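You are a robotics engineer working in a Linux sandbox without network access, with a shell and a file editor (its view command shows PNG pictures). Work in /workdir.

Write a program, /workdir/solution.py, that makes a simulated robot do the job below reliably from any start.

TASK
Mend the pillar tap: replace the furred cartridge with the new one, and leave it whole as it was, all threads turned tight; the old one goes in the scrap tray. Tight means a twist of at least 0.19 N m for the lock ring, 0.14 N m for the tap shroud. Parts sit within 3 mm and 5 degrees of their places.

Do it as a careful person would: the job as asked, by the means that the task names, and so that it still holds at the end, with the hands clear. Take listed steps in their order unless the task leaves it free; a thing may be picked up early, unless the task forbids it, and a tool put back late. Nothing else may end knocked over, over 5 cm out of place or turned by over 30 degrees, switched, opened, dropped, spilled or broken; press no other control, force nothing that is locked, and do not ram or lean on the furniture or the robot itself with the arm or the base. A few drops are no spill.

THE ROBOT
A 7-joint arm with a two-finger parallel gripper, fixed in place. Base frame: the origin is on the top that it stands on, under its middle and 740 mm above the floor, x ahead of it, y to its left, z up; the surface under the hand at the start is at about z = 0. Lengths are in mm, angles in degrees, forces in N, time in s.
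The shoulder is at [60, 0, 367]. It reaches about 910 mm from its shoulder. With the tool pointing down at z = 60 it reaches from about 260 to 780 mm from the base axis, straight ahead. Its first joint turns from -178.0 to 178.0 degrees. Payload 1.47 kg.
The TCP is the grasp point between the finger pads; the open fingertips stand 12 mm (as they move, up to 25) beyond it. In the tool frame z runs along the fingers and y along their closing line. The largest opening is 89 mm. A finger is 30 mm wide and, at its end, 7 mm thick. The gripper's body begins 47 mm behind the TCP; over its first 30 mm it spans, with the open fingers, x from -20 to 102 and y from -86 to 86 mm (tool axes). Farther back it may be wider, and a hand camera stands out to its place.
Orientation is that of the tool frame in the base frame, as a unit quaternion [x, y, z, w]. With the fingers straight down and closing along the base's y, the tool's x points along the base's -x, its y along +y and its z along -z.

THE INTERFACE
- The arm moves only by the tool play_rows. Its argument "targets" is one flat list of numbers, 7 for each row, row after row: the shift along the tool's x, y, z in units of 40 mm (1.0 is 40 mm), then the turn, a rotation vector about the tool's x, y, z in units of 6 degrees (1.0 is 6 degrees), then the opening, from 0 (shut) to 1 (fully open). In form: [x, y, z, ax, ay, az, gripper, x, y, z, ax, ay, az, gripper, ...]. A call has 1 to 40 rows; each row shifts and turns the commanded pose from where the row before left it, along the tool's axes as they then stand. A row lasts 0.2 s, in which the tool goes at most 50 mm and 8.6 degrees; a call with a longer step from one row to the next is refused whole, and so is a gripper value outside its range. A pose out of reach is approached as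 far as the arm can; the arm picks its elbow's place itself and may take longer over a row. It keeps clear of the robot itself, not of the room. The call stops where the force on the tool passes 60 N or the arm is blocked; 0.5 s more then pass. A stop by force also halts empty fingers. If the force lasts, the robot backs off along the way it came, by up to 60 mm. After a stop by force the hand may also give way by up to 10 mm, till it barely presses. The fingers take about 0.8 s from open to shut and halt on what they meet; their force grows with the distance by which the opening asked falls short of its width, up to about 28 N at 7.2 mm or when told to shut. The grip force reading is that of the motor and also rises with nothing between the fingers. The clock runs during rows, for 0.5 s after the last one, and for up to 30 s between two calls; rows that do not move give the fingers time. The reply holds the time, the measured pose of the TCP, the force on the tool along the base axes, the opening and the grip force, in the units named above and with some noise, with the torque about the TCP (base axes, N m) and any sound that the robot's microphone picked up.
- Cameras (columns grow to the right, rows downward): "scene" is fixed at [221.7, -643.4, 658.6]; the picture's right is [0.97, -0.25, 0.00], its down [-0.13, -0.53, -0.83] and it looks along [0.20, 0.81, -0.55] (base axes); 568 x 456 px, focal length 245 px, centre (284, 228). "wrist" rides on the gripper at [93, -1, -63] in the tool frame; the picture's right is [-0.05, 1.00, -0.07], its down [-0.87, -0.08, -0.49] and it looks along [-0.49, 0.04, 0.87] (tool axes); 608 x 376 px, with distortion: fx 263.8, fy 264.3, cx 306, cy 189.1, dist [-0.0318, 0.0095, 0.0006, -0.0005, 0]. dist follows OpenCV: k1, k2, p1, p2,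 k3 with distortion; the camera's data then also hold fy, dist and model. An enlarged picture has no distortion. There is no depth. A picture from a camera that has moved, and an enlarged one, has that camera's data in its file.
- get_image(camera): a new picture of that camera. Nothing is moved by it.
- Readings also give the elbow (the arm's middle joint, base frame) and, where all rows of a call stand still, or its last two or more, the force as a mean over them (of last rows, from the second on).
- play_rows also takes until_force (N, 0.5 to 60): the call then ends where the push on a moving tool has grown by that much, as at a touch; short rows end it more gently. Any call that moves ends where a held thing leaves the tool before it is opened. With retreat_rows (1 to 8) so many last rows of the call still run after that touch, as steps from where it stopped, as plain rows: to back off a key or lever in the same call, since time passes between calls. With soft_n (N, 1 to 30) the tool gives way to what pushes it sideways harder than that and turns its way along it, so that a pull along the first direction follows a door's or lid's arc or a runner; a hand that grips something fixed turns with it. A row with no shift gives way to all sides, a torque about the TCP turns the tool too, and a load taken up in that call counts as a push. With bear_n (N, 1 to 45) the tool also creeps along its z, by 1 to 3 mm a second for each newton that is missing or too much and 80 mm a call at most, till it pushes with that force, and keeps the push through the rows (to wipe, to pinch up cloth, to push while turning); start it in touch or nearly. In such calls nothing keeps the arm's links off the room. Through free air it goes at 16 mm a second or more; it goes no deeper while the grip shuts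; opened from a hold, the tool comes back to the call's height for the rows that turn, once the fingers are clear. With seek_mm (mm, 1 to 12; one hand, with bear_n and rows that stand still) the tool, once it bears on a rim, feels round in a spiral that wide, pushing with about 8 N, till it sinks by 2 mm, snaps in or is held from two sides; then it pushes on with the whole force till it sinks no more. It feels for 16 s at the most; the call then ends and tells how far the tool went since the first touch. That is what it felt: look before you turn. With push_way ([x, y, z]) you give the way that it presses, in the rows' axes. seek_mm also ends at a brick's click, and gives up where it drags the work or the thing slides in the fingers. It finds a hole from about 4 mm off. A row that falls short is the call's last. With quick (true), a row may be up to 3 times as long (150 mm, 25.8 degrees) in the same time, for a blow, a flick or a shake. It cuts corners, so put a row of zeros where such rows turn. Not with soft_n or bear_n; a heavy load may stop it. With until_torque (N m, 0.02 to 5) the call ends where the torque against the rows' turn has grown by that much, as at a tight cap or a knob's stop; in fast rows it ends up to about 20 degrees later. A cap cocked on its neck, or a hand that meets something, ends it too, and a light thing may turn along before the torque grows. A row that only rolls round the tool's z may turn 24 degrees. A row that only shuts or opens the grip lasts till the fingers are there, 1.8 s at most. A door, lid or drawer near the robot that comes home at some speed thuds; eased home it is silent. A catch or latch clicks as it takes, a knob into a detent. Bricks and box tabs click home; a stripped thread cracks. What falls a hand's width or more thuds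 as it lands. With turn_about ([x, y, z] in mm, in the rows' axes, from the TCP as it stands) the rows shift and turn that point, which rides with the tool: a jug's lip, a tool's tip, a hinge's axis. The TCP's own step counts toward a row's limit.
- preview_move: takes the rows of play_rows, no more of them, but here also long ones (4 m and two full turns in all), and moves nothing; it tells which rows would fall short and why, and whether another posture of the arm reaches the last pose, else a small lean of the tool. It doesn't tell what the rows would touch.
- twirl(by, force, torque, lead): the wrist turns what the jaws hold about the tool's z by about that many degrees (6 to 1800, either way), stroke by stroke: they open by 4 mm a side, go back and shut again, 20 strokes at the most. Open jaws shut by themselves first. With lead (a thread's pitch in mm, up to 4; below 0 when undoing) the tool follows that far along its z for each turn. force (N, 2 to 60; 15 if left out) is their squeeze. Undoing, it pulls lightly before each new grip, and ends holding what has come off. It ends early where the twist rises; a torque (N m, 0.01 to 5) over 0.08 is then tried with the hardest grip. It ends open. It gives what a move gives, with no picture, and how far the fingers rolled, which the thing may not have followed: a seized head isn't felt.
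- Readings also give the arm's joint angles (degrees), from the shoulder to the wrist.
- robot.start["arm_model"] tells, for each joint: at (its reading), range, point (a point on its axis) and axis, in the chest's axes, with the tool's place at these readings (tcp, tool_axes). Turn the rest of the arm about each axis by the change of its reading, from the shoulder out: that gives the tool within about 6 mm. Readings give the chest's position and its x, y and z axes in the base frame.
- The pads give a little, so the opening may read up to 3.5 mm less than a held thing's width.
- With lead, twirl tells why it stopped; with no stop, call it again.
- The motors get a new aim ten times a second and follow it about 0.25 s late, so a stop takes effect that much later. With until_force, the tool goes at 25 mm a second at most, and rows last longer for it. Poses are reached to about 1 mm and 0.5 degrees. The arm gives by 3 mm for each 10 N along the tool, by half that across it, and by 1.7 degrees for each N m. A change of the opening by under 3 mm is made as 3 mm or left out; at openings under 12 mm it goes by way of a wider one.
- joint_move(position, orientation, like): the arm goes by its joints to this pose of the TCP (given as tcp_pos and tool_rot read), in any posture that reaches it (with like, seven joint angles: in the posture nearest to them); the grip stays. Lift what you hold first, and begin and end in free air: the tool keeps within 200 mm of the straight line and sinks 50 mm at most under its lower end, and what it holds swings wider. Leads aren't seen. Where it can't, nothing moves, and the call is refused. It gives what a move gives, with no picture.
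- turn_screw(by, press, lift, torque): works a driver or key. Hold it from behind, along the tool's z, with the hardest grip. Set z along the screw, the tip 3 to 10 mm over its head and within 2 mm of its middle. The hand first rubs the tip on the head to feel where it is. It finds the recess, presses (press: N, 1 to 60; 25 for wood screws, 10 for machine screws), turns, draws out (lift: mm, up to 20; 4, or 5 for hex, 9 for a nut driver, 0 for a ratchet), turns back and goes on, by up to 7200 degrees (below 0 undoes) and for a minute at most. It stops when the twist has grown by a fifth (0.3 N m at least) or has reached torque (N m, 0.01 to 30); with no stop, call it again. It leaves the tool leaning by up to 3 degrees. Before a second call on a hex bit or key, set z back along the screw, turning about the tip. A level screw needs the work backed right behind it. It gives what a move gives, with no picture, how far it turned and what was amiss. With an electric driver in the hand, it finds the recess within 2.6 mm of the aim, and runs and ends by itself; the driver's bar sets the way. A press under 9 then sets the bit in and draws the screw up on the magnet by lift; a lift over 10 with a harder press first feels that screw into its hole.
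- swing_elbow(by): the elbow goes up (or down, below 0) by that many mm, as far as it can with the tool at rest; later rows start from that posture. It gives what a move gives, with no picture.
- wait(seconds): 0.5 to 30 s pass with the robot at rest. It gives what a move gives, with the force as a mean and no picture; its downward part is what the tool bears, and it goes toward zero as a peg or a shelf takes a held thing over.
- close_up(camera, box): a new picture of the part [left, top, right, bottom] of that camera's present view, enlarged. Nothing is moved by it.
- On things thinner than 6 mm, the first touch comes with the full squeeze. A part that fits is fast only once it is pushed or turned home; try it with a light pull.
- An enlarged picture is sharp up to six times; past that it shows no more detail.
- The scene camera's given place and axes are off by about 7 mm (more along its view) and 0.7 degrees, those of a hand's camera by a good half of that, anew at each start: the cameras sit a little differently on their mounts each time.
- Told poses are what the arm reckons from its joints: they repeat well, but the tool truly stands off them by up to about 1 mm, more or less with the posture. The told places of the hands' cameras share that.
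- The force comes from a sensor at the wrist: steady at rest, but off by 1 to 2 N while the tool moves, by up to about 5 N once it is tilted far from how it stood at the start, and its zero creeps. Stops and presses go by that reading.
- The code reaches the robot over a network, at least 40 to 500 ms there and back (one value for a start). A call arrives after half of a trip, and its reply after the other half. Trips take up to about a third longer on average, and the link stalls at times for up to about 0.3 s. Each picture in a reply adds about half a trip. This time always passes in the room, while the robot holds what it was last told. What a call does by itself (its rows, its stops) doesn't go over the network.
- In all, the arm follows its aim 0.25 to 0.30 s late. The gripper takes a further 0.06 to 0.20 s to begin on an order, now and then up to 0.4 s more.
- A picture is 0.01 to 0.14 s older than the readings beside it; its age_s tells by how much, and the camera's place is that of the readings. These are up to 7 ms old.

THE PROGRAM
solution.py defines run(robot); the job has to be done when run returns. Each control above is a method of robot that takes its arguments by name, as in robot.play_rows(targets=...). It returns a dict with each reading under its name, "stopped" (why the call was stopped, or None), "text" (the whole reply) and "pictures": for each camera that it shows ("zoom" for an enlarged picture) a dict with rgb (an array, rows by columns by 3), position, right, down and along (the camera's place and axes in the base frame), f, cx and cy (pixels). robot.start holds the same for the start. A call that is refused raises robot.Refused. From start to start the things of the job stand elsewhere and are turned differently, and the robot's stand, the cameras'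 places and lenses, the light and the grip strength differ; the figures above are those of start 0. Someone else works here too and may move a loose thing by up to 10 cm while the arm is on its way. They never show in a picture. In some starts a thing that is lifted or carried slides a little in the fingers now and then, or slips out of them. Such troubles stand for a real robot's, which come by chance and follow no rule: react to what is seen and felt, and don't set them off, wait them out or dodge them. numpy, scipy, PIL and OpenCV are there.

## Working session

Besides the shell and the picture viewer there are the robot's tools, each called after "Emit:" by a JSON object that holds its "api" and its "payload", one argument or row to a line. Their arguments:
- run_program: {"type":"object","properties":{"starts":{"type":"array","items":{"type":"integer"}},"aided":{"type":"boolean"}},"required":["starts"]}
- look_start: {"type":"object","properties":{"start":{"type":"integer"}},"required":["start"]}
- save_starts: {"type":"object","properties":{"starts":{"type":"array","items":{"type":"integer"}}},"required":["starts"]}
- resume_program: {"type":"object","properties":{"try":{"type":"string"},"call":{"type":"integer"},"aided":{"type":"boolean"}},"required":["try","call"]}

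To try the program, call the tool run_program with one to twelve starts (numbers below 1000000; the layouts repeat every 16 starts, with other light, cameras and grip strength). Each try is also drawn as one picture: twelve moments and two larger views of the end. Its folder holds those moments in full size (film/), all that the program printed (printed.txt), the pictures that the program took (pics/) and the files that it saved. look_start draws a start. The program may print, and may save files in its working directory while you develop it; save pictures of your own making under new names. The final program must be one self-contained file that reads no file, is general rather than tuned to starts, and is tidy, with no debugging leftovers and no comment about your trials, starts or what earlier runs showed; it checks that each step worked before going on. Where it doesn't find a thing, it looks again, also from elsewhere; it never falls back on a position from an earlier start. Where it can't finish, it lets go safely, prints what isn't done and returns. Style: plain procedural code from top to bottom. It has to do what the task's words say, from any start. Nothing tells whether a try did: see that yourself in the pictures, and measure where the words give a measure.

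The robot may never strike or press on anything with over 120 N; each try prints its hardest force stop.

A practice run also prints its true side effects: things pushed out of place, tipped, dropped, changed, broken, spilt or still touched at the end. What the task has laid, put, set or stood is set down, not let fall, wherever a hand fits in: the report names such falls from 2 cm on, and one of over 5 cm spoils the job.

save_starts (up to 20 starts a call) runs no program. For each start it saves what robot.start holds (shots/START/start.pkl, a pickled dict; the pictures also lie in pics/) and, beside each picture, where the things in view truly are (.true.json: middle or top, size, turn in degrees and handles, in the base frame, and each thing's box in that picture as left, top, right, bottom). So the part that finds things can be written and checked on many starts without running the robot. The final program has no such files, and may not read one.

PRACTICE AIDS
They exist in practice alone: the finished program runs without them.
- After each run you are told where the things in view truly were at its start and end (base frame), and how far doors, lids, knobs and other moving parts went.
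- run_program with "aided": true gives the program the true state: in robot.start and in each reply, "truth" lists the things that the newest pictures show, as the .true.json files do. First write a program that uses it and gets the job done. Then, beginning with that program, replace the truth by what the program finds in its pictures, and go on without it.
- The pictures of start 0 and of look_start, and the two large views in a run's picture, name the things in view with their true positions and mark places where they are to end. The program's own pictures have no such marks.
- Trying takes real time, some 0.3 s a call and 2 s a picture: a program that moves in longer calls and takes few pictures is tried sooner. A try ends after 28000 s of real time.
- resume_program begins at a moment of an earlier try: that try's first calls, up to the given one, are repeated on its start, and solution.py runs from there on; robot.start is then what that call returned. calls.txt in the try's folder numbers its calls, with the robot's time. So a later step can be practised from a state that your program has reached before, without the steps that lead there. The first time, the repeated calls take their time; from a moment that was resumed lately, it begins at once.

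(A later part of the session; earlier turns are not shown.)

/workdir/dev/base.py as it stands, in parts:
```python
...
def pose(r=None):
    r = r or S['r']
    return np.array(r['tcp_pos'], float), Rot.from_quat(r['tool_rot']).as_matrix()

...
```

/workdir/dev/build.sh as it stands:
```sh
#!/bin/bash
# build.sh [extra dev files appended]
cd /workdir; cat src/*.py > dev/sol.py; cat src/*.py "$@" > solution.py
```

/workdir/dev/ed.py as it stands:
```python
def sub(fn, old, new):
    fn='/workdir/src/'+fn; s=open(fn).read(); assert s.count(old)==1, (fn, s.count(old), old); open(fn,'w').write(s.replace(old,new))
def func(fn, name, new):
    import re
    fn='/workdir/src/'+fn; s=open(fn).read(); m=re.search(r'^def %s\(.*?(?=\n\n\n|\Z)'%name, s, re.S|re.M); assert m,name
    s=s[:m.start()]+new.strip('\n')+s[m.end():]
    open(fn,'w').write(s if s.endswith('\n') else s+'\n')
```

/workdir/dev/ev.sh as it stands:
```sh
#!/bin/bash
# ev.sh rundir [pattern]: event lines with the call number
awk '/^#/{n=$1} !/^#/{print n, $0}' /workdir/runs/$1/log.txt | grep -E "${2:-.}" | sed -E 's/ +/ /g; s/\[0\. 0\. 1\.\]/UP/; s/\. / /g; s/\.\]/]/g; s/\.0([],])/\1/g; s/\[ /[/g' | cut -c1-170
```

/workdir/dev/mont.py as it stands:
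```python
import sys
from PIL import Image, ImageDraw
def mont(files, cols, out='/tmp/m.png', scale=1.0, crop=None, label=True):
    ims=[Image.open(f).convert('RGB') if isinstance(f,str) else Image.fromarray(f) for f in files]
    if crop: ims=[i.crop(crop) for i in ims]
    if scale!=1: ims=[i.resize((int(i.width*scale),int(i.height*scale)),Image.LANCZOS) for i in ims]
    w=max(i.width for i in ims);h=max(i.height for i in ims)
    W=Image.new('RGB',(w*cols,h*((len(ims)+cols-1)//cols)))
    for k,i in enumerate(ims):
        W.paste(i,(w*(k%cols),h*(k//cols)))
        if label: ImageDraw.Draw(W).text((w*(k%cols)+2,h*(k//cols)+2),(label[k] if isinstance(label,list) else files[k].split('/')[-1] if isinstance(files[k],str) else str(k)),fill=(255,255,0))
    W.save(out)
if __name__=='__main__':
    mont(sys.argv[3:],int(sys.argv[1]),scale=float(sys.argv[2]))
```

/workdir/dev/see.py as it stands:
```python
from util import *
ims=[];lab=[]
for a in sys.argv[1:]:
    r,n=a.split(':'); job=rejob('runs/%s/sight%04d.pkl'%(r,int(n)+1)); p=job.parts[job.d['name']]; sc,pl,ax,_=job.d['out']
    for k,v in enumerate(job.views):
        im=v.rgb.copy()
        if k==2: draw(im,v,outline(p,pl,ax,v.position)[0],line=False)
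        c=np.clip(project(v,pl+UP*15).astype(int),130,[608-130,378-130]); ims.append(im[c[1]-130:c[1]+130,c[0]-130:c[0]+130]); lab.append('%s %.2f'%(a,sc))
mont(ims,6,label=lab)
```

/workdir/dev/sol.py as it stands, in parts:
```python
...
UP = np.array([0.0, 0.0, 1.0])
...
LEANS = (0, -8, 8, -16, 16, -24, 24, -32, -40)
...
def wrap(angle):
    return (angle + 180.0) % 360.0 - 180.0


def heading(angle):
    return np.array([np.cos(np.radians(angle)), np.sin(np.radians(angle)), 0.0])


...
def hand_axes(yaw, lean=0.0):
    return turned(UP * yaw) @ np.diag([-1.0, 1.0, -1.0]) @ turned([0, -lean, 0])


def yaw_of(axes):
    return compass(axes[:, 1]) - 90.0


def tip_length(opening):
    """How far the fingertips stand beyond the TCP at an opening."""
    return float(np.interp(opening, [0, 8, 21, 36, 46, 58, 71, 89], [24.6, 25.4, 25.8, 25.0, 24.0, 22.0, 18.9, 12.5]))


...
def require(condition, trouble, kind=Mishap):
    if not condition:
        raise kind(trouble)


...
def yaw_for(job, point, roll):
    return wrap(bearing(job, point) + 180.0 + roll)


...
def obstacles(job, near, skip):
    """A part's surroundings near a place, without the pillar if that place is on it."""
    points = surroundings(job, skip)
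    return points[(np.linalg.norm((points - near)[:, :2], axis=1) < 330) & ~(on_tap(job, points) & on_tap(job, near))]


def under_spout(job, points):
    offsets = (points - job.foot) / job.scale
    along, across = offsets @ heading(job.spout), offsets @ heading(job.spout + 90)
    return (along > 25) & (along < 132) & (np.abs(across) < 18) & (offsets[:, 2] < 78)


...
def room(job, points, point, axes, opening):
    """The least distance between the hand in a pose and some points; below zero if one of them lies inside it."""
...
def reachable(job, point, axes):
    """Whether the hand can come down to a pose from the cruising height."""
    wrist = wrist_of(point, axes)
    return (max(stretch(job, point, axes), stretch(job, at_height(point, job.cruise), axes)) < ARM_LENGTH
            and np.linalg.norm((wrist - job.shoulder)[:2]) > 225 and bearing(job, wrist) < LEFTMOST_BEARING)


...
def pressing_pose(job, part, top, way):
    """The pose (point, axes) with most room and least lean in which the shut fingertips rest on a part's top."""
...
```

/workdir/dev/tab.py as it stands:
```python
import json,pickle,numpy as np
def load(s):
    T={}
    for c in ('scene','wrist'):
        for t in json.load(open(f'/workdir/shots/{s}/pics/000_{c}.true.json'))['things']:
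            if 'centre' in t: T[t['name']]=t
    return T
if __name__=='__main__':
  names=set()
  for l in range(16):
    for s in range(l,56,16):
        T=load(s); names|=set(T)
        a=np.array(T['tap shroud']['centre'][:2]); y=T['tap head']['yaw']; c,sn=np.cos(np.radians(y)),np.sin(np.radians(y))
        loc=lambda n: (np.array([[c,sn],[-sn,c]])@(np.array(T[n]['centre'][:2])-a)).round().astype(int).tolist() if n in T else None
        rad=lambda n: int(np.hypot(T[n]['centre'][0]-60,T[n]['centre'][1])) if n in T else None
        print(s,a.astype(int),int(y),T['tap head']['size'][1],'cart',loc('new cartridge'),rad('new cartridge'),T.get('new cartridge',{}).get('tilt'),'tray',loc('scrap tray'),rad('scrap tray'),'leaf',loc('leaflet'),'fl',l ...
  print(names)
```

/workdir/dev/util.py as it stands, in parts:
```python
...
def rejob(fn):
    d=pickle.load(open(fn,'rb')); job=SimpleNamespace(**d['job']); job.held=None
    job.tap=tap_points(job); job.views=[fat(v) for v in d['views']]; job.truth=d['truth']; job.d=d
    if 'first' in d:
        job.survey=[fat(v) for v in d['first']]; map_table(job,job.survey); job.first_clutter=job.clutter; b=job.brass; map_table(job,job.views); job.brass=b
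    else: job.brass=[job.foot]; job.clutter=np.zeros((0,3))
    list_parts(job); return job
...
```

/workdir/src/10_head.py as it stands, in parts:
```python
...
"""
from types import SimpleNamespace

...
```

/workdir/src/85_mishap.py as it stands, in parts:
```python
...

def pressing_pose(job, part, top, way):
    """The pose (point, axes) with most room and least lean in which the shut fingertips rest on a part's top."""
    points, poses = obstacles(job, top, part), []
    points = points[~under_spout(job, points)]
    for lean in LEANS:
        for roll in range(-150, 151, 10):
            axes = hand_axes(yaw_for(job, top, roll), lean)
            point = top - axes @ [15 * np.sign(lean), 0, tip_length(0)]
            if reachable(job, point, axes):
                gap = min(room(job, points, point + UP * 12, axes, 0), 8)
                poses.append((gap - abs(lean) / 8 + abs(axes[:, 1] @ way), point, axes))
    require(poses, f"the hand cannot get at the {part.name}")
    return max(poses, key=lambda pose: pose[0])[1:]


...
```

Emit:
{"api": "run_program", "payload": {
  "starts": [0,5,7,14,6,1],
  "aided": true
}}

```text
start 0: the program ran to its end; ended at 924 s after 419 calls; force stops 0; side effects: none; picture: runs/051_start0/film.png
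truly, at the start (base frame, mm): new cartridge middle [614.0, 179.0, 32.0], turned -95.0 degrees; tap shroud middle [468.0, 89.0, 128.0], turned 137.0 degrees; tap head middle [465.0, 72.0, 162.0], turned -10.0 degrees; scrap tray top [652.0, 56.0, 4.0], turned 122.0 degrees; shampoo flask middle [277.0, -57.0, 60.0], turned -4.0 degrees; scrap tray middle [652.0, 56.0, 11.0], turned 122.0 degrees
truly, at the end (base frame, mm): new cartridge middle [584.0, -157.0, 10.0], turned -37.0 degrees; tap shroud middle [468.0, 89.0, 128.0], turned 137.0 degrees; tap head middle [425.0, -63.0, 17.0], turned -50.0 degrees; furred cartridge middle [468.0, 89.0, 133.0], turned -10.0 degrees; scrap tray top [662.0, 74.0, 4.0], turned 125.0 degrees; shampoo flask middle [277.0, -57.0, 60.0], turned -4.0 degrees; scrap tray middle [662.0, 74.0, 11.0], turned 125.0 degrees
toppled new  (4 12) yaw 132 tilt 78
staged new  (48 10) yaw -118 tilt 78
DRAGGED new  (33 11) yaw 85 tilt 78
Trying again, as the new cartridge is no longer where it was
DRAGGED new  (19 12) yaw 43 tilt 78
Trying again, as the new cartridge is no longer where it was
DRAGGED new  (8 15) yaw -111 tilt 78
Trying again, as the new cartridge is no longer where it was
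DRAGGED new  (23 5) yaw -119 tilt 90
recovered cartridge 217
staged head (69 37) yaw -33 tilt 0
DRAGGED head (83 19) yaw -33 tilt 0
recovered head 59

start 5: the program ran to its end; ended at 826 s after 365 calls; force stops 0; side effects: none; picture: runs/051_start5/film.png
truly, at the start (base frame, mm): new cartridge middle [333.0, 347.0, 24.0], turned 176.0 degrees; tap shroud middle [340.0, 269.0, 124.0], turned -150.0 degrees; tap head middle [350.0, 254.0, 159.0], turned 33.0 degrees; scrap tray top [529.0, 336.0, -5.0], turned -75.0 degrees; shampoo flask middle [298.0, 54.0, 51.0], turned 10.0 degrees
truly, at the end (base frame, mm): new cartridge middle [591.0, 129.0, 2.0], turned 14.0 degrees; tap shroud middle [340.0, 269.0, 124.0], turned -150.0 degrees; tap head middle [413.0, 131.0, 9.0], turned 11.0 degrees; furred cartridge middle [340.0, 269.0, 129.0], turned 34.0 degrees; scrap tray top [537.0, 358.0, -5.0], turned -76.0 degrees; shampoo flask middle [298.0, 54.0, 51.0], turned 10.0 degrees; scrap tray middle [537.0, 358.0, 4.0], turned -76.0 degrees
toppled new  (3 8) yaw 87 tilt 90
staged new  (49 9) yaw 90 tilt 90
DRAGGED new  (41 6) yaw 90 tilt 90
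Trying again, as something is in the hand's way
DRAGGED new  (28 5) yaw 91 tilt 90
recovered cartridge 128
staged head (72 45) yaw -39 tilt 0
DRAGGED head (94 35) yaw -39 tilt 0
recovered head 57

start 7: the program ran to its end; ended at 4687 s after 2478 calls; force stops 0; side effects: green flask tipped; green flask was pushed out of place; the hand isn't clear of tap shroud; picture: runs/051_start7/film.png
truly, at the start (base frame, mm): new cartridge middle [391.0, 44.0, 29.0], turned 56.0 degrees; tap shroud middle [438.0, -16.0, 122.0], turned 36.0 degrees; tap head middle [436.0, -33.0, 156.0], turned -5.0 degrees; scrap tray top [574.0, 40.0, 2.0], turned -114.0 degrees; leaflet middle [544.0, 263.0, 134.0], turned -6.0 degrees; hand wash flask middle [228.0, 179.0, 58.0], turned 64.0 degrees; scrap tray middle [574.0, 40.0, 11.0], turned -114.0 degrees
truly, at the end (base frame, mm): new cartridge middle [558.0, -256.0, 8.0], turned 153.0 degrees; tap shroud middle [438.0, -16.0, 122.0], turned 36.0 degrees; tap head middle [497.0, -84.0, 15.0], turned -10.0 degrees; scrap tray top [566.0, 44.0, 2.0], turned -113.0 degrees; scrap tray middle [566.0, 44.0, 11.0], turned -113.0 degrees; leaflet middle [544.0, 263.0, 134.0], turned -6.0 degrees; hand wash flask middle [228.0, 179.0, 58.0], turned 64.0 degrees; shampoo flask middle [291.0, -315.0, 23.0], turned -28.0 degrees
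toppled new  (-11 2) yaw 105 tilt 90
staged new  (50 7) yaw 93 tilt 90
DRAGGED new  (25 8) yaw -87 tilt 90
recovered cartridge 58
staged head (144 -28) yaw 10 tilt 0
Trying again, as the head slipped
DRAGGED head (46 66) yaw -5 tilt 180
Trying again, as something is in the hand's way
Trying again, as something is in the hand's way
Trying again, as something is in the hand's way
Trying again, as something is in the hand's way
Trying again, as something is in the hand's way
Trying again, as something is in the hand's way
Trying again, as the head is not in the fingers
DRAGGED head (46 66) yaw -5 tilt 180
DRAGGED head (46 66) yaw -5 tilt 180
Trying again, as the head is no longer where it was
DRAGGED head (46 66) yaw -5 tilt 180
FAILED Obstructed("something is in the hand's way") ['carry', 'pick_up', 'arrive', 'require'] 139

start 14: the program ran to its end; ended at 516 s after 263 calls; force stops 0; side effects: none; picture: runs/051_start14/film.png
truly, at the start (base frame, mm): new cartridge middle [315.0, -324.0, 28.0], turned -162.0 degrees; tap shroud middle [434.0, -279.0, 125.0], turned -155.0 degrees; tap head middle [437.0, -261.0, 160.0], turned 169.0 degrees; scrap tray top [192.0, -306.0, -1.0], turned 151.0 degrees
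truly, at the end (base frame, mm): new cartridge middle [644.0, -258.0, 6.0], turned 156.0 degrees; tap shroud middle [434.0, -279.0, 125.0], turned -155.0 degrees; tap head middle [461.0, -120.0, 12.0], turned -170.0 degrees; furred cartridge middle [434.0, -279.0, 130.0], turned 169.0 degrees; scrap tray top [169.0, -301.0, -1.0], turned 152.0 degrees; shampoo flask middle [601.0, -119.0, 55.0], turned -144.0 degrees
toppled new  (-1 0) yaw -92 tilt 90
staged new  (1 0) yaw -93 tilt 90
DRAGGED new  (1 0) yaw -92 tilt 90
recovered cartridge 56
staged head (71 31) yaw -29 tilt 0
DRAGGED head (85 18) yaw -30 tilt 0
recovered head 60

start 6: the program ran to its end; ended at 1762 s after 853 calls; force stops 0; side effects: none; picture: runs/051_start6/film.png
truly, at the start (base frame, mm): new cartridge middle [592.0, 31.0, 28.0], turned 161.0 degrees; tap shroud middle [419.0, 78.0, 124.0], turned 162.0 degrees; tap head middle [418.0, 60.0, 158.0], turned -4.0 degrees; scrap tray top [656.0, -21.0, -1.0], turned 84.0 degrees; leaflet middle [539.0, 291.0, 132.0], turned -18.0 degrees
truly, at the end (base frame, mm): new cartridge middle [527.0, -188.0, 6.0], turned -43.0 degrees; tap shroud middle [419.0, 78.0, 124.0], turned 162.0 degrees; tap head middle [398.0, -76.0, 13.0], turned -40.0 degrees; furred cartridge middle [420.0, 78.0, 129.0], turned -4.0 degrees; scrap tray top [661.0, -18.0, -1.0], turned 81.0 degrees; shampoo flask middle [255.0, -156.0, 56.0], turned -7.0 degrees; scrap tray middle [661.0, -18.0, 7.0], turned 81.0 degrees; leaflet middle [539.0, 291.0, 132.0], turned -18.0 degrees
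toppled new  (8 14) yaw 48 tilt 77
staged new  (-44 10) yaw -81 tilt 78
DRAGGED new  (-32 11) yaw 67 tilt 78
Trying again, as the new cartridge is no longer where it was
DRAGGED new  (-24 10) yaw 99 tilt 78
Trying again, as the new cartridge is no longer where it was
DRAGGED new  (-23 3) yaw 104 tilt 90
recovered cartridge 642
staged head (174 67) yaw -34 tilt 0
recovered head 60

start 1: the program ran to its end; ended at 1027 s after 519 calls; force stops 0; side effects: none; picture: runs/051_start1/film.png
truly, at the start (base frame, mm): new cartridge middle [462.0, 184.0, 25.0], turned -49.0 degrees; tap shroud middle [364.0, 108.0, 122.0], turned 98.0 degrees; tap head middle [367.0, 91.0, 157.0], turned 10.0 degrees; scrap tray top [546.0, 108.0, -3.0], turned -14.0 degrees; shampoo flask middle [293.0, -141.0, 53.0], turned -17.0 degrees; scrap tray middle [546.0, 108.0, 6.0], turned -14.0 degrees
truly, at the end (base frame, mm): new cartridge middle [544.0, -102.0, 3.0], turned -12.0 degrees; tap shroud middle [364.0, 108.0, 122.0], turned 98.0 degrees; tap head middle [444.0, -81.0, 10.0], turned 1.0 degrees; furred cartridge middle [364.0, 108.0, 127.0], turned 10.0 degrees; scrap tray top [544.0, 109.0, -3.0], turned -15.0 degrees; shampoo flask middle [293.0, -141.0, 53.0], turned -17.0 degrees; scrap tray middle [544.0, 109.0, 6.0], turned -15.0 degrees
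toppled new  (0 4) yaw -88 tilt 90
staged new  (-46 4) yaw 90 tilt 90
DRAGGED new  (-46 5) yaw 90 tilt 90
Trying again, as the new cartridge is not in the fingers
DRAGGED new  (-47 4) yaw -90 tilt 90
Trying again, as the new cartridge is not in the fingers
DRAGGED new  (-11 4) yaw -91 tilt 90
recovered cartridge 316
staged head (150 -17) yaw -11 tilt 0
recovered head 60
```

```bash
cd /workdir && dev/build.sh; F='s/ J \[[^]]*\]//; s/_run>carry>//; s/drag_out>drag_out/drag/; s/>shift//; s/ T [-0-9.]+//; s/stopped in row [0-9]+: the (force)[^|]*/STOP /; s/tap head/hd/g; s/new cartridge/nc/g; s/ +/ /g; s/, /,/g'; grep "shampoo" runs/051_start7/log.txt | sed -E "$F" | cut -c1-170 | head -5; dev/ev.sh 051_start7 'head.*-> 0\.([4-9]|3[3-9])|CHOOSE_HOLD head|LAST' | cut -c1-130 | head -30; grep -E "stopped" runs/051_start7/log.txt | grep -v touch_down | sed -E "$F" | cut -c1-130 | tail -14; echo; awk '/^toppled/{f=1} /^staged head/{f=0} f' runs/051_start14/log.txt | grep -E "scrap tray|CHOOSE" | sed -E "$F" | cut -c1-170 | head
```

```text
#3 7 _run>study>study_tap>find_dot>confirm_dot>move p [439.6,-20.7,340.7] y-123.4 F [0.1,0.1,0.1] w 88.8 | shampoo flask [308,-258,58] y-31 t0
#223 527 _run>_push p [391.9,-161.6,84.8] y-138.0 F [-0.6,0.9,2.2] w 14.0 STOP | shampoo flask [325,-245,61] y-32 t9
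#225 534 _run>_push p [309.5,-236.4,81.8] y-137.9 F [-0.4,0.6,0.1] w 14.0 | shampoo flask [291,-315,23] y-28 t90
#50 CHOOSE_HOLD head (0, 10, -92)
#111 LAST LOOK 0.76 [-0.5 -0.5 0 ]
#191 LAST LOOK 0.75 [0 -0.5 0 ]
#217 SIGHT head [398 -156 -2] -> 0.61 [398.7 -156.9 -1.9] UP lever 10.2 true [400, -174, 15] 5.0 0
#272 SIGHT head [402 -166 -2] -> 0.59 [398.7 -157 -1.9] UP lever 10.0 true [400, -174, 15] 5.0 0
#272 CHOOSE_HOLD head (0, 10, -60)
#276 LAST LOOK 0.69 [-0.5 0 0 ]
#325 SIGHT head [504 -85 -2] -> 0.38 [494.2 -101 -1.9] [0 0 -1] lever 174.2 true [497, -84, 15] -10.0 180
#414 SIGHT head [408 -10 40] -> 0.35 [437 -19.7 39.7] [-0.12 0.99 0 ] lever 35.8 true [497, -84, 15] -10.0 180
#427 SIGHT head [510 11 -2] -> 0.39 [512.3 27.8 -1.9] [-0.91 0.42 0 ] lever 39.2 true [497, -84, 15] -10.0 180
#442 SIGHT head [231 173 -2] -> 0.33 [209.4 179.5 -1.9] [0.84 0.54 0 ] lever -122.0 true [497, -84, 15] -10.0 180
#442 CHOOSE_HOLD head DRAG
#471 SIGHT head [512 28 -2] -> 0.33 [508.2 26.6 -1.9] [-0.89 0.45 0 ] lever 44.0 true [497, -84, 15] -10.0 180
#498 SIGHT head [501 -82 -2] -> 0.37 [494.2 -101 -1.9] [0 0 -1] lever 175.0 true [497, -84, 15] -10.0 180
#600 SIGHT head [405 -10 40] -> 0.35 [436.2 -18.7 39.7] [1 -0.05 0 ] lever 22.6 true [497, -84, 15] -10.0 180
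#613 CHOOSE_HOLD head DRAG
#644 SIGHT head [494 -101 -2] -> 0.53 [494 -101 -1.9] [0 0 -1] lever -179.4 true [497, -84, 15] -10.0 180
#676 SIGHT head [501 -82 -2] -> 0.37 [494 -101.2 -1.9] [0 0 -1] lever 174.8 true [497, -84, 15] -10.0 180
#772 SIGHT head [408 -10 40] -> 0.35 [433.5 -11.9 39.7] [0.81 -0.59 0 ] lever 41.0 true [497, -84, 15] -10.0 180
#785 SIGHT head [510 11 -2] -> 0.38 [512 26.8 -1.9] [-0.91 0.42 0 ] lever 40.0 true [497, -84, 15] -10.0 180
#785 CHOOSE_HOLD head (-40, 12, 89)
#816 SIGHT head [494 -101 -2] -> 0.53 [494 -101 -1.9] [0 0 -1] lever -179.2 true [497, -84, 15] -10.0 180
#844 SIGHT head [501 -82 -2] -> 0.38 [493.9 -101 -1.9] [0 0 -1] lever 174.6 true [497, -84, 15] -10.0 180
#947 SIGHT head [408 -10 40] -> 0.36 [433.7 -12 39.7] [0.81 -0.59 0 ] lever 41.0 true [497, -84, 15] -10.0 180
#959 CHOOSE_HOLD head DRAG
#986 SIGHT head [494 -101 -2] -> 0.52 [494 -101 -1.9] [0 0 -1] lever 173.6 true [497, -84, 15] -10.0 180
#1016 SIGHT head [504 -85 -2] -> 0.38 [494 -101 -1.9] [0 0 -1] lever 174.2 true [497, -84, 15] -10.0 180
#1117 SIGHT head [408 -10 40] -> 0.35 [437 -19.5 39.7] [-0.12 0.99 0 ] lever 35.6 true [497, -84, 15] -10.0 180
#1126 SIGHT head [495 20 -2] -> 0.33 [501.1 -2.7 -1.9] [-0.66 -0.75 0 ] lever 148.8 true [497, -84, 15] -10.0 180
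#1126 CHOOSE_HOLD head (-32, 12, 62)
#161 384 drag p [550.5,-4.7,46.7] y159.5 F [-0.1,0.1,0.8] w 0.0 STOP | nc [561,-10,12] y69 t90 in(12,1,35)
#166 393 drag p [553.2,0.4,46.8] y159.0 F [0.1,0.3,0.6] w 0.0 STOP | nc [562,-6,12] y69 t90 in(10,3,35)
#171 401 drag p [554.1,5.2,46.4] y159.6 F [0.1,0.3,0.1] w 0.0 STOP | nc [568,9,13] y69 t90 in(12,-8,33)
#222 521 _run>_push p [357.8,-193.0,84.1] y-137.7 F [-0.5,0.7,0.8] w 14.0 STOP | 
#223 527 _run>_push p [391.9,-161.6,84.8] y-138.0 F [-0.6,0.9,2.2] w 14.0 STOP | shampoo flask [325,-245,61] y-32 t9
#284 640 park>move p [458.1,-186.6,96.6] y64.4 F [0.1,0.3,0.6] w 14.8 stopped in row 4: the held thing left the tool; the commande
#620 1270 drag>arrive p [491.1,-103.6,118.8] y-133.1 F [-0.5,0.0,1.3] w 0.0 STOP | 
#789 1580 pick_up>arrive p [491.7,-114.2,99.0] y-104.2 F [1.9,-1.7,0.3] w 59.2 STOP | 
#964 1903 drag>arrive p [491.4,-103.9,118.7] y46.7 F [-1.0,-0.7,2.4] w 0.0 STOP | 
#1129 2213 pick_up>arrive p [488.1,-108.7,105.6] y-130.8 F [-1.1,-2.8,1.7] w 58.8 STOP | 
#1303 2535 drag>arrive p [490.1,-104.2,118.3] y46.8 F [-0.9,-2.1,2.0] w 0.0 STOP | 
#1470 2846 pick_up>arrive p [489.7,-107.9,108.1] y-131.3 F [-0.9,-3.4,1.9] w 58.8 STOP | 
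#2476 4683 pick_up>arrive p [528.4,-17.3,59.6] y-27.7 F [0.2,0.0,1.9] w 40.0 STOP | 

#121 211 _run>_push p [214.5,-313.8,27.8] y61.3 F [-0.3,-0.1,0.6] w 0.0 | nc [188,-310,10] y149 t90 in(9,25,18); scrap tray [187,-309,7] y151 t0 in(9,26,21)
#122 216 _run>_push p [172.3,-290.7,28.3] y61.3 F [0.0,-0.1,0.3] w 0.0 | nc [148,-286,10] y150 t90 in(8,24,18); scrap tray [149,-286,7] y153 t0 in(7,23,21)
CHOOSE_HOLD nc DRAG
#144 259 drag p [163.2,-281.2,44.3] y58.2 F [-0.7,0.1,3.2] w 0.0 | nc [158,-291,10] y150 t90 in(11,-1,34); scrap tray [158,-291,7] y153 t0 in(11,-1,37)
#148 264 drag p [158.1,-278.2,44.2] y58.7 F [-0.3,-0.1,0.4] w 0.0 STOP | nc [158,-292,10] y150 t90 in(12,-7,34); scrap tray [159,-292,7] y153 t0 in(11,-8,37)
#149 265 drag p [168.9,-285.1,44.3] y58.7 F [-0.8,0.4,6.6] w 0.0 | nc [166,-300,10] y150 t90 in(14,-5,34); scrap tray [167,-300,7] y153 t0 in(14,-6,37)
#153 271 drag p [163.1,-281.7,39.1] y58.7 F [-0.7,-0.1,0.5] w 0.0 | nc [168,-301,10] y150 t90 in(14,-14,29); scrap tray [169,-301,7] y152 t0 in(13,-15,32)
CHOOSE_HOLD nc (0,26,-50)
```

```bash
cd /workdir && cat > dev/t10.py <<'EOF'
from util import *
job=rejob(sorted(glob.glob('runs/051_start7/survey*.pkl'))[1]); p=job.head
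p.place=np.array([494,-101,-1.9]); p.axis=-UP; job.new.place=np.array([558,-256,-2.])
o=p.place-job.foot; print('spout-lever',wrap(job.spout-job.lever),'along',o@heading(job.spout),'across',o@heading(job.spout+90))
top=p.place+UP*p.height; pts=obstacles(job,top,p); pts=pts[~under_spout(job,pts)]
for lean in LEANS:
    print(lean,[int(room(job,pts,top-a@[15*np.sign(lean),0,24.6]+UP*12,a,0)) for a in (hand_axes(yaw_for(job,top,r),lean) for r in range(-150,151,20))])
pt,ax=pressing_pose(job,p,top,heading(job.spout-90)); print(pt,yaw_of(ax),ax[2,0])
S={}
for fn in glob.glob('runs/04[1-4]*/'):
    f=sorted(glob.glob(fn+'sight*.pkl'))
    if f: j=pickle.load(open(f[0],'rb'))['job']; S.setdefault(int(re.search(r'start(\d+)',fn)[1])%16,[]).append(round(wrap(j['spout']-j['lever'])))
print(sorted(S.items()))
EOF
python3 dev/t10.py; python3 dev/see.py 051_start7:644 051_start7:325
```

```text
spout-lever 50.0 along 99.5106372233574 across -21.21432655793112
0 [-6, -6, -6, -6, -6, -6, -6, -6, -6, -6, -6, -6, -6, -6, -15, -14]
-8 [-6, -5, -5, -6, -7, -7, -8, -8, -8, -7, -7, -7, -7, -8, -10, -8]
8 [-7, -7, -7, -7, -8, -8, -8, -7, -7, -6, -5, -5, -6, -7, -21, -21]
-16 [-7, -6, -6, -7, -7, -7, -8, -10, -10, -9, -9, -9, -9, -10, -10, -8]
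16 [-9, -9, -9, -9, -10, -10, -8, -7, -7, -7, -6, -6, -7, -7, -21, -21]
-24 [-7, -7, -7, -7, -16, -10, -12, -16, -10, -10, -10, -10, -10, -10, -10, -8]
24 [-10, -10, -10, -10, -10, -10, -8, -8, -8, -7, -7, -7, -7, -7, -21, -21]
-32 [-9, -8, -8, -8, -24, -24, -23, -19, -8, -8, -8, -8, -8, -9, -8, -8]
-40 [-10, -10, -10, -10, -28, -29, -29, -19, -8, -6, -10, -10, -6, -7, -7, -8]
[ 486.19 -109.35   56.68] -133.091019062412 -0.13917310096006547
[(0, [50, 50]), (1, [50, 50]), (2, [50, 51]), (3, [50, 50]), (4, [50, 50]), (5, [51, 50]), (6, [50, 50, 50, 50]), (7, [50, 50, 50]), (8, [50, 50, 50, 51]), (9, [50, 50, 50, 50]), (10, [50, 50]), (11, [50, 50]), (12, [50, 50]), (13, [50, 50, 50]), (14, [50, 50]), (15, [50, 50])]
```

```bash
cd /workdir && sed -i '/^S={}/,$d' dev/t10.py && cat >> dev/t10.py <<'EOF'
for name,C in (('now',job.clutter),('first',job.first_clutter)):
    c=C[np.linalg.norm((C-p.place)[:,:2],axis=1)<130]; print(name,len(c),c.min(0) if len(c) else '',c.max(0) if len(c) else '')
known=cKDTree(job.first_clutter[:,:2]); job.clutter=job.clutter[known.query(job.clutter[:,:2])[0]<100]
pts=obstacles(job,top,p); pts=pts[~under_spout(job,pts)]
for lean in LEANS:
    print(lean,[int(room(job,pts,top-a@[15*np.sign(lean),0,24.6]+UP*12,a,0)) for a in (hand_axes(yaw_for(job,top,r),lean) for r in range(-150,151,20))])
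pt,ax=pressing_pose(job,p,top,heading(job.spout-90)); print(pt,yaw_of(ax),ax[2,0])
EOF
python3 dev/t10.py | tail -12
```

```text
now 0  
first 0  
0 [-6, -6, -6, -6, -6, -6, -6, -6, -6, -6, -6, -6, -6, -6, -15, -14]
-8 [-6, -5, -5, -6, -7, -7, -8, -8, -8, -7, -7, -7, -7, -8, -10, -8]
8 [-7, -7, -7, -7, -8, -8, -8, -7, -7, -6, -5, -5, -6, -7, -21, -21]
-16 [-7, -6, -6, -7, -7, -7, -8, -10, -10, -9, -9, -9, -9, -10, -10, -8]
16 [-9, -9, -9, -9, -10, -10, -8, -7, -7, -7, -6, -6, -7, -7, -21, -21]
-24 [-7, -7, -7, -7, -16, -10, -12, -16, -10, -10, -10, -10, -10, -10, -10, -8]
24 [-10, -10, -10, -10, -10, -10, -8, -8, -8, -7, -7, -7, -7, -7, -21, -21]
-32 [-9, -8, -8, -8, -24, -24, -23, -19, -8, -8, -8, -8, -8, -9, -8, -8]
-40 [-10, -10, -10, -10, -28, -29, -29, -19, -8, -6, -10, -10, -6, -7, -7, -8]
[ 486.19 -109.35   56.68] -133.091019062412 -0.13917310096006547
```

```bash
cd /workdir && cat > dev/t.py <<'EOF'
from ed import *
func('85_mishap.py', 'pressing_pose', '''
def pressing_pose(job, part, top, way):
    """A pose (point, axes) with room in which the shut fingertips rest on a part's top, or on a flat top a little further its way."""
    points, poses = obstacles(job, top, part), []
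    points = points[~under_spout(job, points)]
    for ahead, lean, roll in product({0, 7 * abs(part.axis[2]), 14 * abs(part.axis[2])}, LEANS, range(-150, 151, 15)):
        axes = hand_axes(yaw_for(job, top, roll), lean)
        point = top + way * ahead - axes @ [15 * np.sign(lean), 0, tip_length(0)]
        if reachable(job, point, axes):
            gap = min(room(job, points, point + UP * 8, axes, 0), 6)
            poses.append((gap - ahead / 4 - abs(lean) / 10 + abs(axes[:, 1] @ way), point, axes))
    require(poses, f"the hand cannot get at the {part.name}")
    return max(poses, key=lambda pose: pose[0])[1:]
''')
sub('10_head.py', 'from types import SimpleNamespace', 'from itertools import product\nfrom types import SimpleNamespace')
EOF
grep -q "import product" src/10_head.py || python3 dev/t.py; dev/build.sh; cat > dev/t10.py <<'EOF'
from util import *
job=rejob(sorted(glob.glob('runs/051_start7/survey*.pkl'))[1]); p=job.head; job.new.place=np.array([558,-256,-2.]); p.axis=-UP
for along,across in ((99,-21),(76,-17),(80,-27),(70,-35),(90,-8),(100,25)):
    p.place=job.foot+heading(job.spout)*along+heading(job.spout+90)*across; top=p.place+UP*p.height; way=heading(job.spout+90*np.sign(across))
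    pts=obstacles(job,top,p); pts=pts[~under_spout(job,pts)]
    pt,ax=pressing_pose(job,p,top,way); lean=-np.degrees(np.arcsin(ax[2,0]))
    print(along,across,'lean',round(lean),'ahead',round((pt+ax@[15*np.sign(round(lean)),0,24.6]-top)@way),'room',round(room(job,pts,pt+UP*8,ax,0)))
EOF
python3 dev/t10.py
```

```text
99 -21 lean -8 ahead 14 room 9
76 -17 lean -32 ahead 14 room 2
80 -27 lean -24 ahead 14 room 7
70 -35 lean -32 ahead 0 room 5
90 -8 lean -8 ahead 0 room -5
100 25 lean -8 ahead 14 room 10
```

```bash
cd /workdir && dev/build.sh && cp solution.py dev/final052.py && cat > dev/tidy.py <<'EOF'
import ast,builtins,re,symtable
s=open('/workdir/solution.py').read(); t=ast.parse(s)
names=[n.id for n in ast.walk(t) if isinstance(n,ast.Name) and isinstance(n.ctx,ast.Load)]
top=symtable.symtable(s,'s','exec'); defined={x.get_name() for x in top.get_symbols() if x.is_assigned() or x.is_imported() or x.is_namespace()}
print('unused',[d for d in defined if d not in names])
def walk(tb):
    for x in tb.get_symbols():
        if x.is_global() and x.get_name() not in defined and not hasattr(builtins,x.get_name()): print('undefined',x.get_name(),tb.get_name())
    for c in tb.get_children(): walk(c)
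walk(top)
print(len(s.splitlines()),max(map(len,s.splitlines())),re.findall(r'truth|pickle|open\(|sleep',s))
EOF
python3 dev/tidy.py
```

```text
unused ['run']
1430 140 []
```

Emit:
{"api": "run_program", "payload": {
  "starts": [129,130,131,132,133,134,135,136,137,138,139,140]
}}

```text
start 129: the program ran to its end; ended at 959 s after 542 calls; force stops 0; side effects: none; picture: runs/052_start129/film.png
truly, at the start (base frame, mm): new cartridge middle [462.0, 184.0, 25.0], turned -49.0 degrees; tap shroud middle [364.0, 108.0, 122.0], turned 98.0 degrees; tap head middle [367.0, 90.0, 157.0], turned 10.0 degrees; scrap tray top [546.0, 108.0, -3.0], turned -14.0 degrees; shampoo flask middle [293.0, -141.0, 53.0], turned -17.0 degrees; scrap tray middle [546.0, 108.0, 6.0], turned -14.0 degrees; leaflet middle [352.0, 333.0, 133.0], turned 12.0 degrees
truly, at the end (base frame, mm): tap shroud middle [364.0, 108.0, 122.0], turned 110.0 degrees; tap head middle [367.0, 90.0, 157.0], turned 10.0 degrees; furred cartridge middle [548.0, 109.0, 30.0], turned -27.0 degrees; scrap tray top [546.0, 108.0, -3.0], turned -14.0 degrees; scrap tray middle [546.0, 108.0, 6.0], turned -14.0 degrees; leaflet middle [352.0, 333.0, 133.0], turned 12.0 degrees
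The tap is mended.

start 130: the program ran to its end; ended at 1063 s after 601 calls; force stops 0; side effects: none; picture: runs/052_start130/film.png
truly, at the start (base frame, mm): new cartridge middle [431.0, -306.0, 23.0], turned -110.0 degrees; tap shroud middle [297.0, -276.0, 119.0], turned -43.0 degrees; tap head middle [285.0, -289.0, 155.0], turned -43.0 degrees; scrap tray top [355.0, -423.0, -6.0], turned 124.0 degrees; scrap tray middle [355.0, -423.0, 2.0], turned 124.0 degrees; leaflet middle [483.0, -51.0, 117.0], turned -48.0 degrees; shampoo flask middle [-1.0, -367.0, 50.0], turned -92.0 degrees
truly, at the end (base frame, mm): tap shroud middle [297.0, -276.0, 119.0], turned 82.0 degrees; tap head middle [285.0, -289.0, 155.0], turned -43.0 degrees; furred cartridge middle [356.0, -425.0, 27.0], turned -119.0 degrees; scrap tray top [355.0, -423.0, -6.0], turned 124.0 degrees; scrap tray middle [355.0, -423.0, 2.0], turned 124.0 degrees
Trying again, as the head is not in the fingers
The tap is mended.

start 131: the program ran to its end; ended at 1120 s after 579 calls; force stops 0; side effects: none; picture: runs/052_start131/film.png
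truly, at the start (base frame, mm): new cartridge middle [657.0, 156.0, 31.0], turned -118.0 degrees; tap shroud middle [503.0, 98.0, 122.0], turned 159.0 degrees; tap head middle [502.0, 81.0, 155.0], turned -2.0 degrees; scrap tray top [787.0, 95.0, 4.0], turned 15.0 degrees; shampoo flask middle [382.0, -117.0, 60.0], turned -18.0 degrees
truly, at the end (base frame, mm): tap shroud middle [503.0, 98.0, 122.0], turned -124.0 degrees; tap head middle [502.0, 81.0, 155.0], turned -2.0 degrees; furred cartridge middle [787.0, 98.0, 34.0], turned -86.0 degrees; scrap tray top [787.0, 95.0, 4.0], turned 15.0 degrees; scrap tray middle [787.0, 95.0, 11.0], turned 15.0 degrees; leaflet middle [604.0, 345.0, 124.0], turned -15.0 degrees
Trying again, as the shroud is no longer where it was
The tap is mended.

start 132: the program ran to its end; ended at 1734 s after 794 calls; force stops 0; side effects: none; picture: runs/052_start132/film.png
truly, at the start (base frame, mm): new cartridge middle [70.0, 599.0, 31.0], turned -175.0 degrees; tap shroud middle [126.0, 639.0, 126.0], turned -76.0 degrees; tap head middle [109.0, 634.0, 160.0], turned -76.0 degrees; scrap tray top [126.0, 362.0, 3.0], turned -88.0 degrees; scrap tray middle [126.0, 362.0, 10.0], turned -88.0 degrees
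truly, at the end (base frame, mm): tap shroud middle [126.0, 639.0, 126.0], turned 46.0 degrees; tap head middle [110.0, 634.0, 160.0], turned -75.0 degrees; furred cartridge middle [126.0, 363.0, 35.0], turned -81.0 degrees; scrap tray top [126.0, 362.0, 3.0], turned -88.0 degrees; scrap tray middle [126.0, 362.0, 10.0], turned -88.0 degrees; leaflet middle [347.0, 608.0, 129.0], turned -74.0 degrees
Trying again, as the shroud is no longer where it was
Trying again, as the lever does not point as it did
The tap is mended.

start 133: the program ran to its end; ended at 1029 s after 543 calls; force stops 0; side effects: none; picture: runs/052_start133/film.png
truly, at the start (base frame, mm): new cartridge middle [333.0, 347.0, 24.0], turned 176.0 degrees; tap shroud middle [340.0, 269.0, 124.0], turned -150.0 degrees; tap head middle [350.0, 254.0, 159.0], turned 33.0 degrees; scrap tray top [529.0, 336.0, -5.0], turned -75.0 degrees; shampoo flask middle [298.0, 54.0, 51.0], turned 10.0 degrees
truly, at the end (base frame, mm): tap shroud middle [340.0, 269.0, 123.0], turned 92.0 degrees; tap head middle [350.0, 254.0, 159.0], turned 33.0 degrees; furred cartridge middle [528.0, 338.0, 29.0], turned 86.0 degrees; scrap tray top [529.0, 336.0, -5.0], turned -75.0 degrees; scrap tray middle [529.0, 336.0, 4.0], turned -75.0 degrees; leaflet middle [217.0, 502.0, 121.0], turned 43.0 degrees
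The tap is mended.

start 134: the program ran to its end; ended at 966 s after 501 calls; force stops 0; side effects: none; picture: runs/052_start134/film.png
truly, at the start (base frame, mm): new cartridge middle [592.0, 31.0, 28.0], turned 161.0 degrees; tap shroud middle [419.0, 78.0, 124.0], turned 162.0 degrees; tap head middle [418.0, 60.0, 158.0], turned -4.0 degrees; scrap tray top [656.0, -21.0, -1.0], turned 84.0 degrees; leaflet middle [539.0, 290.0, 132.0], turned -18.0 degrees; hand wash flask middle [133.0, 262.0, 56.0], turned -14.0 degrees
truly, at the end (base frame, mm): tap shroud middle [419.0, 78.0, 123.0], turned 63.0 degrees; tap head middle [418.0, 60.0, 158.0], turned -5.0 degrees; furred cartridge middle [656.0, -19.0, 31.0], turned -108.0 degrees; scrap tray top [656.0, -21.0, -1.0], turned 84.0 degrees; scrap tray middle [656.0, -21.0, 7.0], turned 84.0 degrees; leaflet middle [539.0, 290.0, 132.0], turned -18.0 degrees
The tap is mended.

start 135: the program ran to its end; ended at 1467 s after 681 calls; force stops 0; side effects: none; picture: runs/052_start135/film.png
truly, at the start (base frame, mm): new cartridge middle [391.0, 44.0, 29.0], turned 56.0 degrees; tap shroud middle [438.0, -16.0, 122.0], turned 36.0 degrees; tap head middle [436.0, -33.0, 156.0], turned -5.0 degrees; scrap tray top [574.0, 40.0, 2.0], turned -114.0 degrees; scrap tray middle [574.0, 40.0, 11.0], turned -114.0 degrees; shampoo flask middle [308.0, -258.0, 58.0], turned -31.0 degrees; leaflet middle [544.0, 263.0, 134.0], turned -6.0 degrees; hand wash flask middle [228.0, 179.0, 58.0], turned 64.0 degrees
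truly, at the end (base frame, mm): tap shroud middle [438.0, -16.0, 122.0], turned 101.0 degrees; tap head middle [436.0, -33.0, 156.0], turned -5.0 degrees; furred cartridge middle [573.0, 40.0, 34.0], turned 61.0 degrees; scrap tray top [574.0, 40.0, 2.0], turned -114.0 degrees; leaflet middle [544.0, 263.0, 134.0], turned -6.0 degrees; scrap tray middle [574.0, 40.0, 11.0], turned -114.0 degrees
Trying again, as the new cartridge slipped
Trying again, as the new cartridge slipped
The tap is mended.

start 136: the program ran to its end; ended at 1026 s after 542 calls; force stops 0; side effects: none; picture: runs/052_start136/film.png
truly, at the start (base frame, mm): new cartridge middle [461.0, -5.0, 24.0], turned -173.0 degrees; tap shroud middle [529.0, 82.0, 119.0], turned -109.0 degrees; tap head middle [531.0, 65.0, 152.0], turned 7.0 degrees; scrap tray top [721.0, 183.0, -3.0], turned -80.0 degrees; leaflet middle [517.0, 390.0, 132.0], turned 7.0 degrees; hand wash flask middle [263.0, 193.0, 52.0], turned 11.0 degrees
truly, at the end (base frame, mm): tap shroud middle [529.0, 82.0, 118.0], turned 100.0 degrees; tap head middle [531.0, 65.0, 152.0], turned 8.0 degrees; furred cartridge middle [722.0, 182.0, 28.0], turned -78.0 degrees; scrap tray top [721.0, 183.0, -3.0], turned -80.0 degrees; scrap tray middle [721.0, 183.0, 5.0], turned -80.0 degrees; leaflet middle [517.0, 390.0, 132.0], turned 7.0 degrees
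The tap is mended.

start 137: the program ran to its end; ended at 983 s after 536 calls; force stops 0; side effects: none; picture: runs/052_start137/film.png
truly, at the start (base frame, mm): new cartridge middle [494.0, 367.0, 30.0], turned -50.0 degrees; tap shroud middle [505.0, 270.0, 120.0], turned -141.0 degrees; tap head middle [508.0, 254.0, 152.0], turned 11.0 degrees; scrap tray top [717.0, 214.0, 4.0], turned 22.0 degrees; hand wash flask middle [241.0, 388.0, 60.0], turned 48.0 degrees
truly, at the end (base frame, mm): tap shroud middle [505.0, 270.0, 119.0], turned 173.0 degrees; tap head middle [509.0, 254.0, 152.0], turned 12.0 degrees; furred cartridge middle [717.0, 217.0, 34.0], turned 14.0 degrees; scrap tray top [717.0, 214.0, 4.0], turned 22.0 degrees; scrap tray middle [717.0, 214.0, 13.0], turned 22.0 degrees; leaflet middle [576.0, 571.0, 140.0], turned 3.0 degrees
The tap is mended.

start 138: the program ran to its end; ended at 2733 s after 1475 calls; force stops 0; side effects: none; picture: runs/052_start138/film.png
truly, at the start (base frame, mm): new cartridge middle [405.0, 153.0, 22.0], turned 162.0 degrees; tap shroud middle [470.0, 264.0, 111.0], turned 101.0 degrees; tap head middle [474.0, 248.0, 143.0], turned 13.0 degrees; scrap tray top [742.0, 305.0, -4.0], turned 30.0 degrees; shampoo flask middle [400.0, 51.0, 52.0], turned 18.0 degrees; leaflet middle [496.0, 482.0, 116.0], turned 14.0 degrees
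truly, at the end (base frame, mm): tap shroud middle [470.0, 264.0, 111.0], turned 43.0 degrees; tap head middle [807.0, 388.0, 8.0], turned -163.0 degrees; furred cartridge middle [734.0, 308.0, 26.0], turned -94.0 degrees; scrap tray top [742.0, 305.0, -4.0], turned 30.0 degrees; hand wash flask middle [96.0, 345.0, 52.0], turned 22.0 degrees
Trying again, as the head does not go down into its place
Trying again, as something is under the head
Trying again, as the head slipped
Trying again, as the hand cannot get at the head
Trying again, as the hand cannot get at the head
Trying again, as the hand cannot get at the head
Trying again, as the hand cannot get at the head
Trying again, as the hand cannot get at the head
Trying again, as something is in the hand's way
Stopped, as something is in the hand's way. Not done: snap on the head.

start 139: the program ran to its end; ended at 1183 s after 635 calls; force stops 0; side effects: none; picture: runs/052_start139/film.png
truly, at the start (base frame, mm): new cartridge middle [615.0, -55.0, 33.0], turned 151.0 degrees; tap shroud middle [501.0, -100.0, 135.0], turned -12.0 degrees; tap head middle [498.0, -118.0, 172.0], turned -12.0 degrees; scrap tray top [779.0, -225.0, 3.0], turned -167.0 degrees; hand wash flask middle [270.0, 151.0, 59.0], turned 10.0 degrees; leaflet middle [655.0, 88.0, 131.0], turned -12.0 degrees
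truly, at the end (base frame, mm): tap shroud middle [501.0, -100.0, 135.0], turned 98.0 degrees; tap head middle [498.0, -118.0, 172.0], turned -11.0 degrees; furred cartridge middle [767.0, -220.0, 37.0], turned -111.0 degrees; scrap tray top [779.0, -225.0, 3.0], turned -167.0 degrees; scrap tray middle [779.0, -225.0, 11.0], turned -167.0 degrees; leaflet middle [655.0, 88.0, 131.0], turned -12.0 degrees
Trying again, as the head slipped
Trying again, as the head slipped
The tap is mended.

start 140: the program ran to its end; ended at 1120 s after 595 calls; force stops 0; side effects: none; picture: runs/052_start140/film.png
truly, at the start (base frame, mm): new cartridge middle [784.0, 215.0, 31.0], turned -107.0 degrees; tap shroud middle [499.0, 175.0, 124.0], turned -157.0 degrees; tap head middle [502.0, 158.0, 157.0], turned 12.0 degrees; scrap tray top [676.0, 237.0, 4.0], turned 121.0 degrees; leaflet middle [419.0, 461.0, 131.0], turned 8.0 degrees; hand wash flask middle [170.0, 301.0, 60.0], turned 22.0 degrees
truly, at the end (base frame, mm): tap shroud middle [499.0, 175.0, 124.0], turned 112.0 degrees; tap head middle [503.0, 158.0, 157.0], turned 13.0 degrees; furred cartridge middle [674.0, 240.0, 35.0], turned -68.0 degrees; scrap tray top [676.0, 237.0, 4.0], turned 121.0 degrees; scrap tray middle [676.0, 237.0, 12.0], turned 121.0 degrees; leaflet middle [419.0, 461.0, 131.0], turned 8.0 degrees
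The tap is mended.
```

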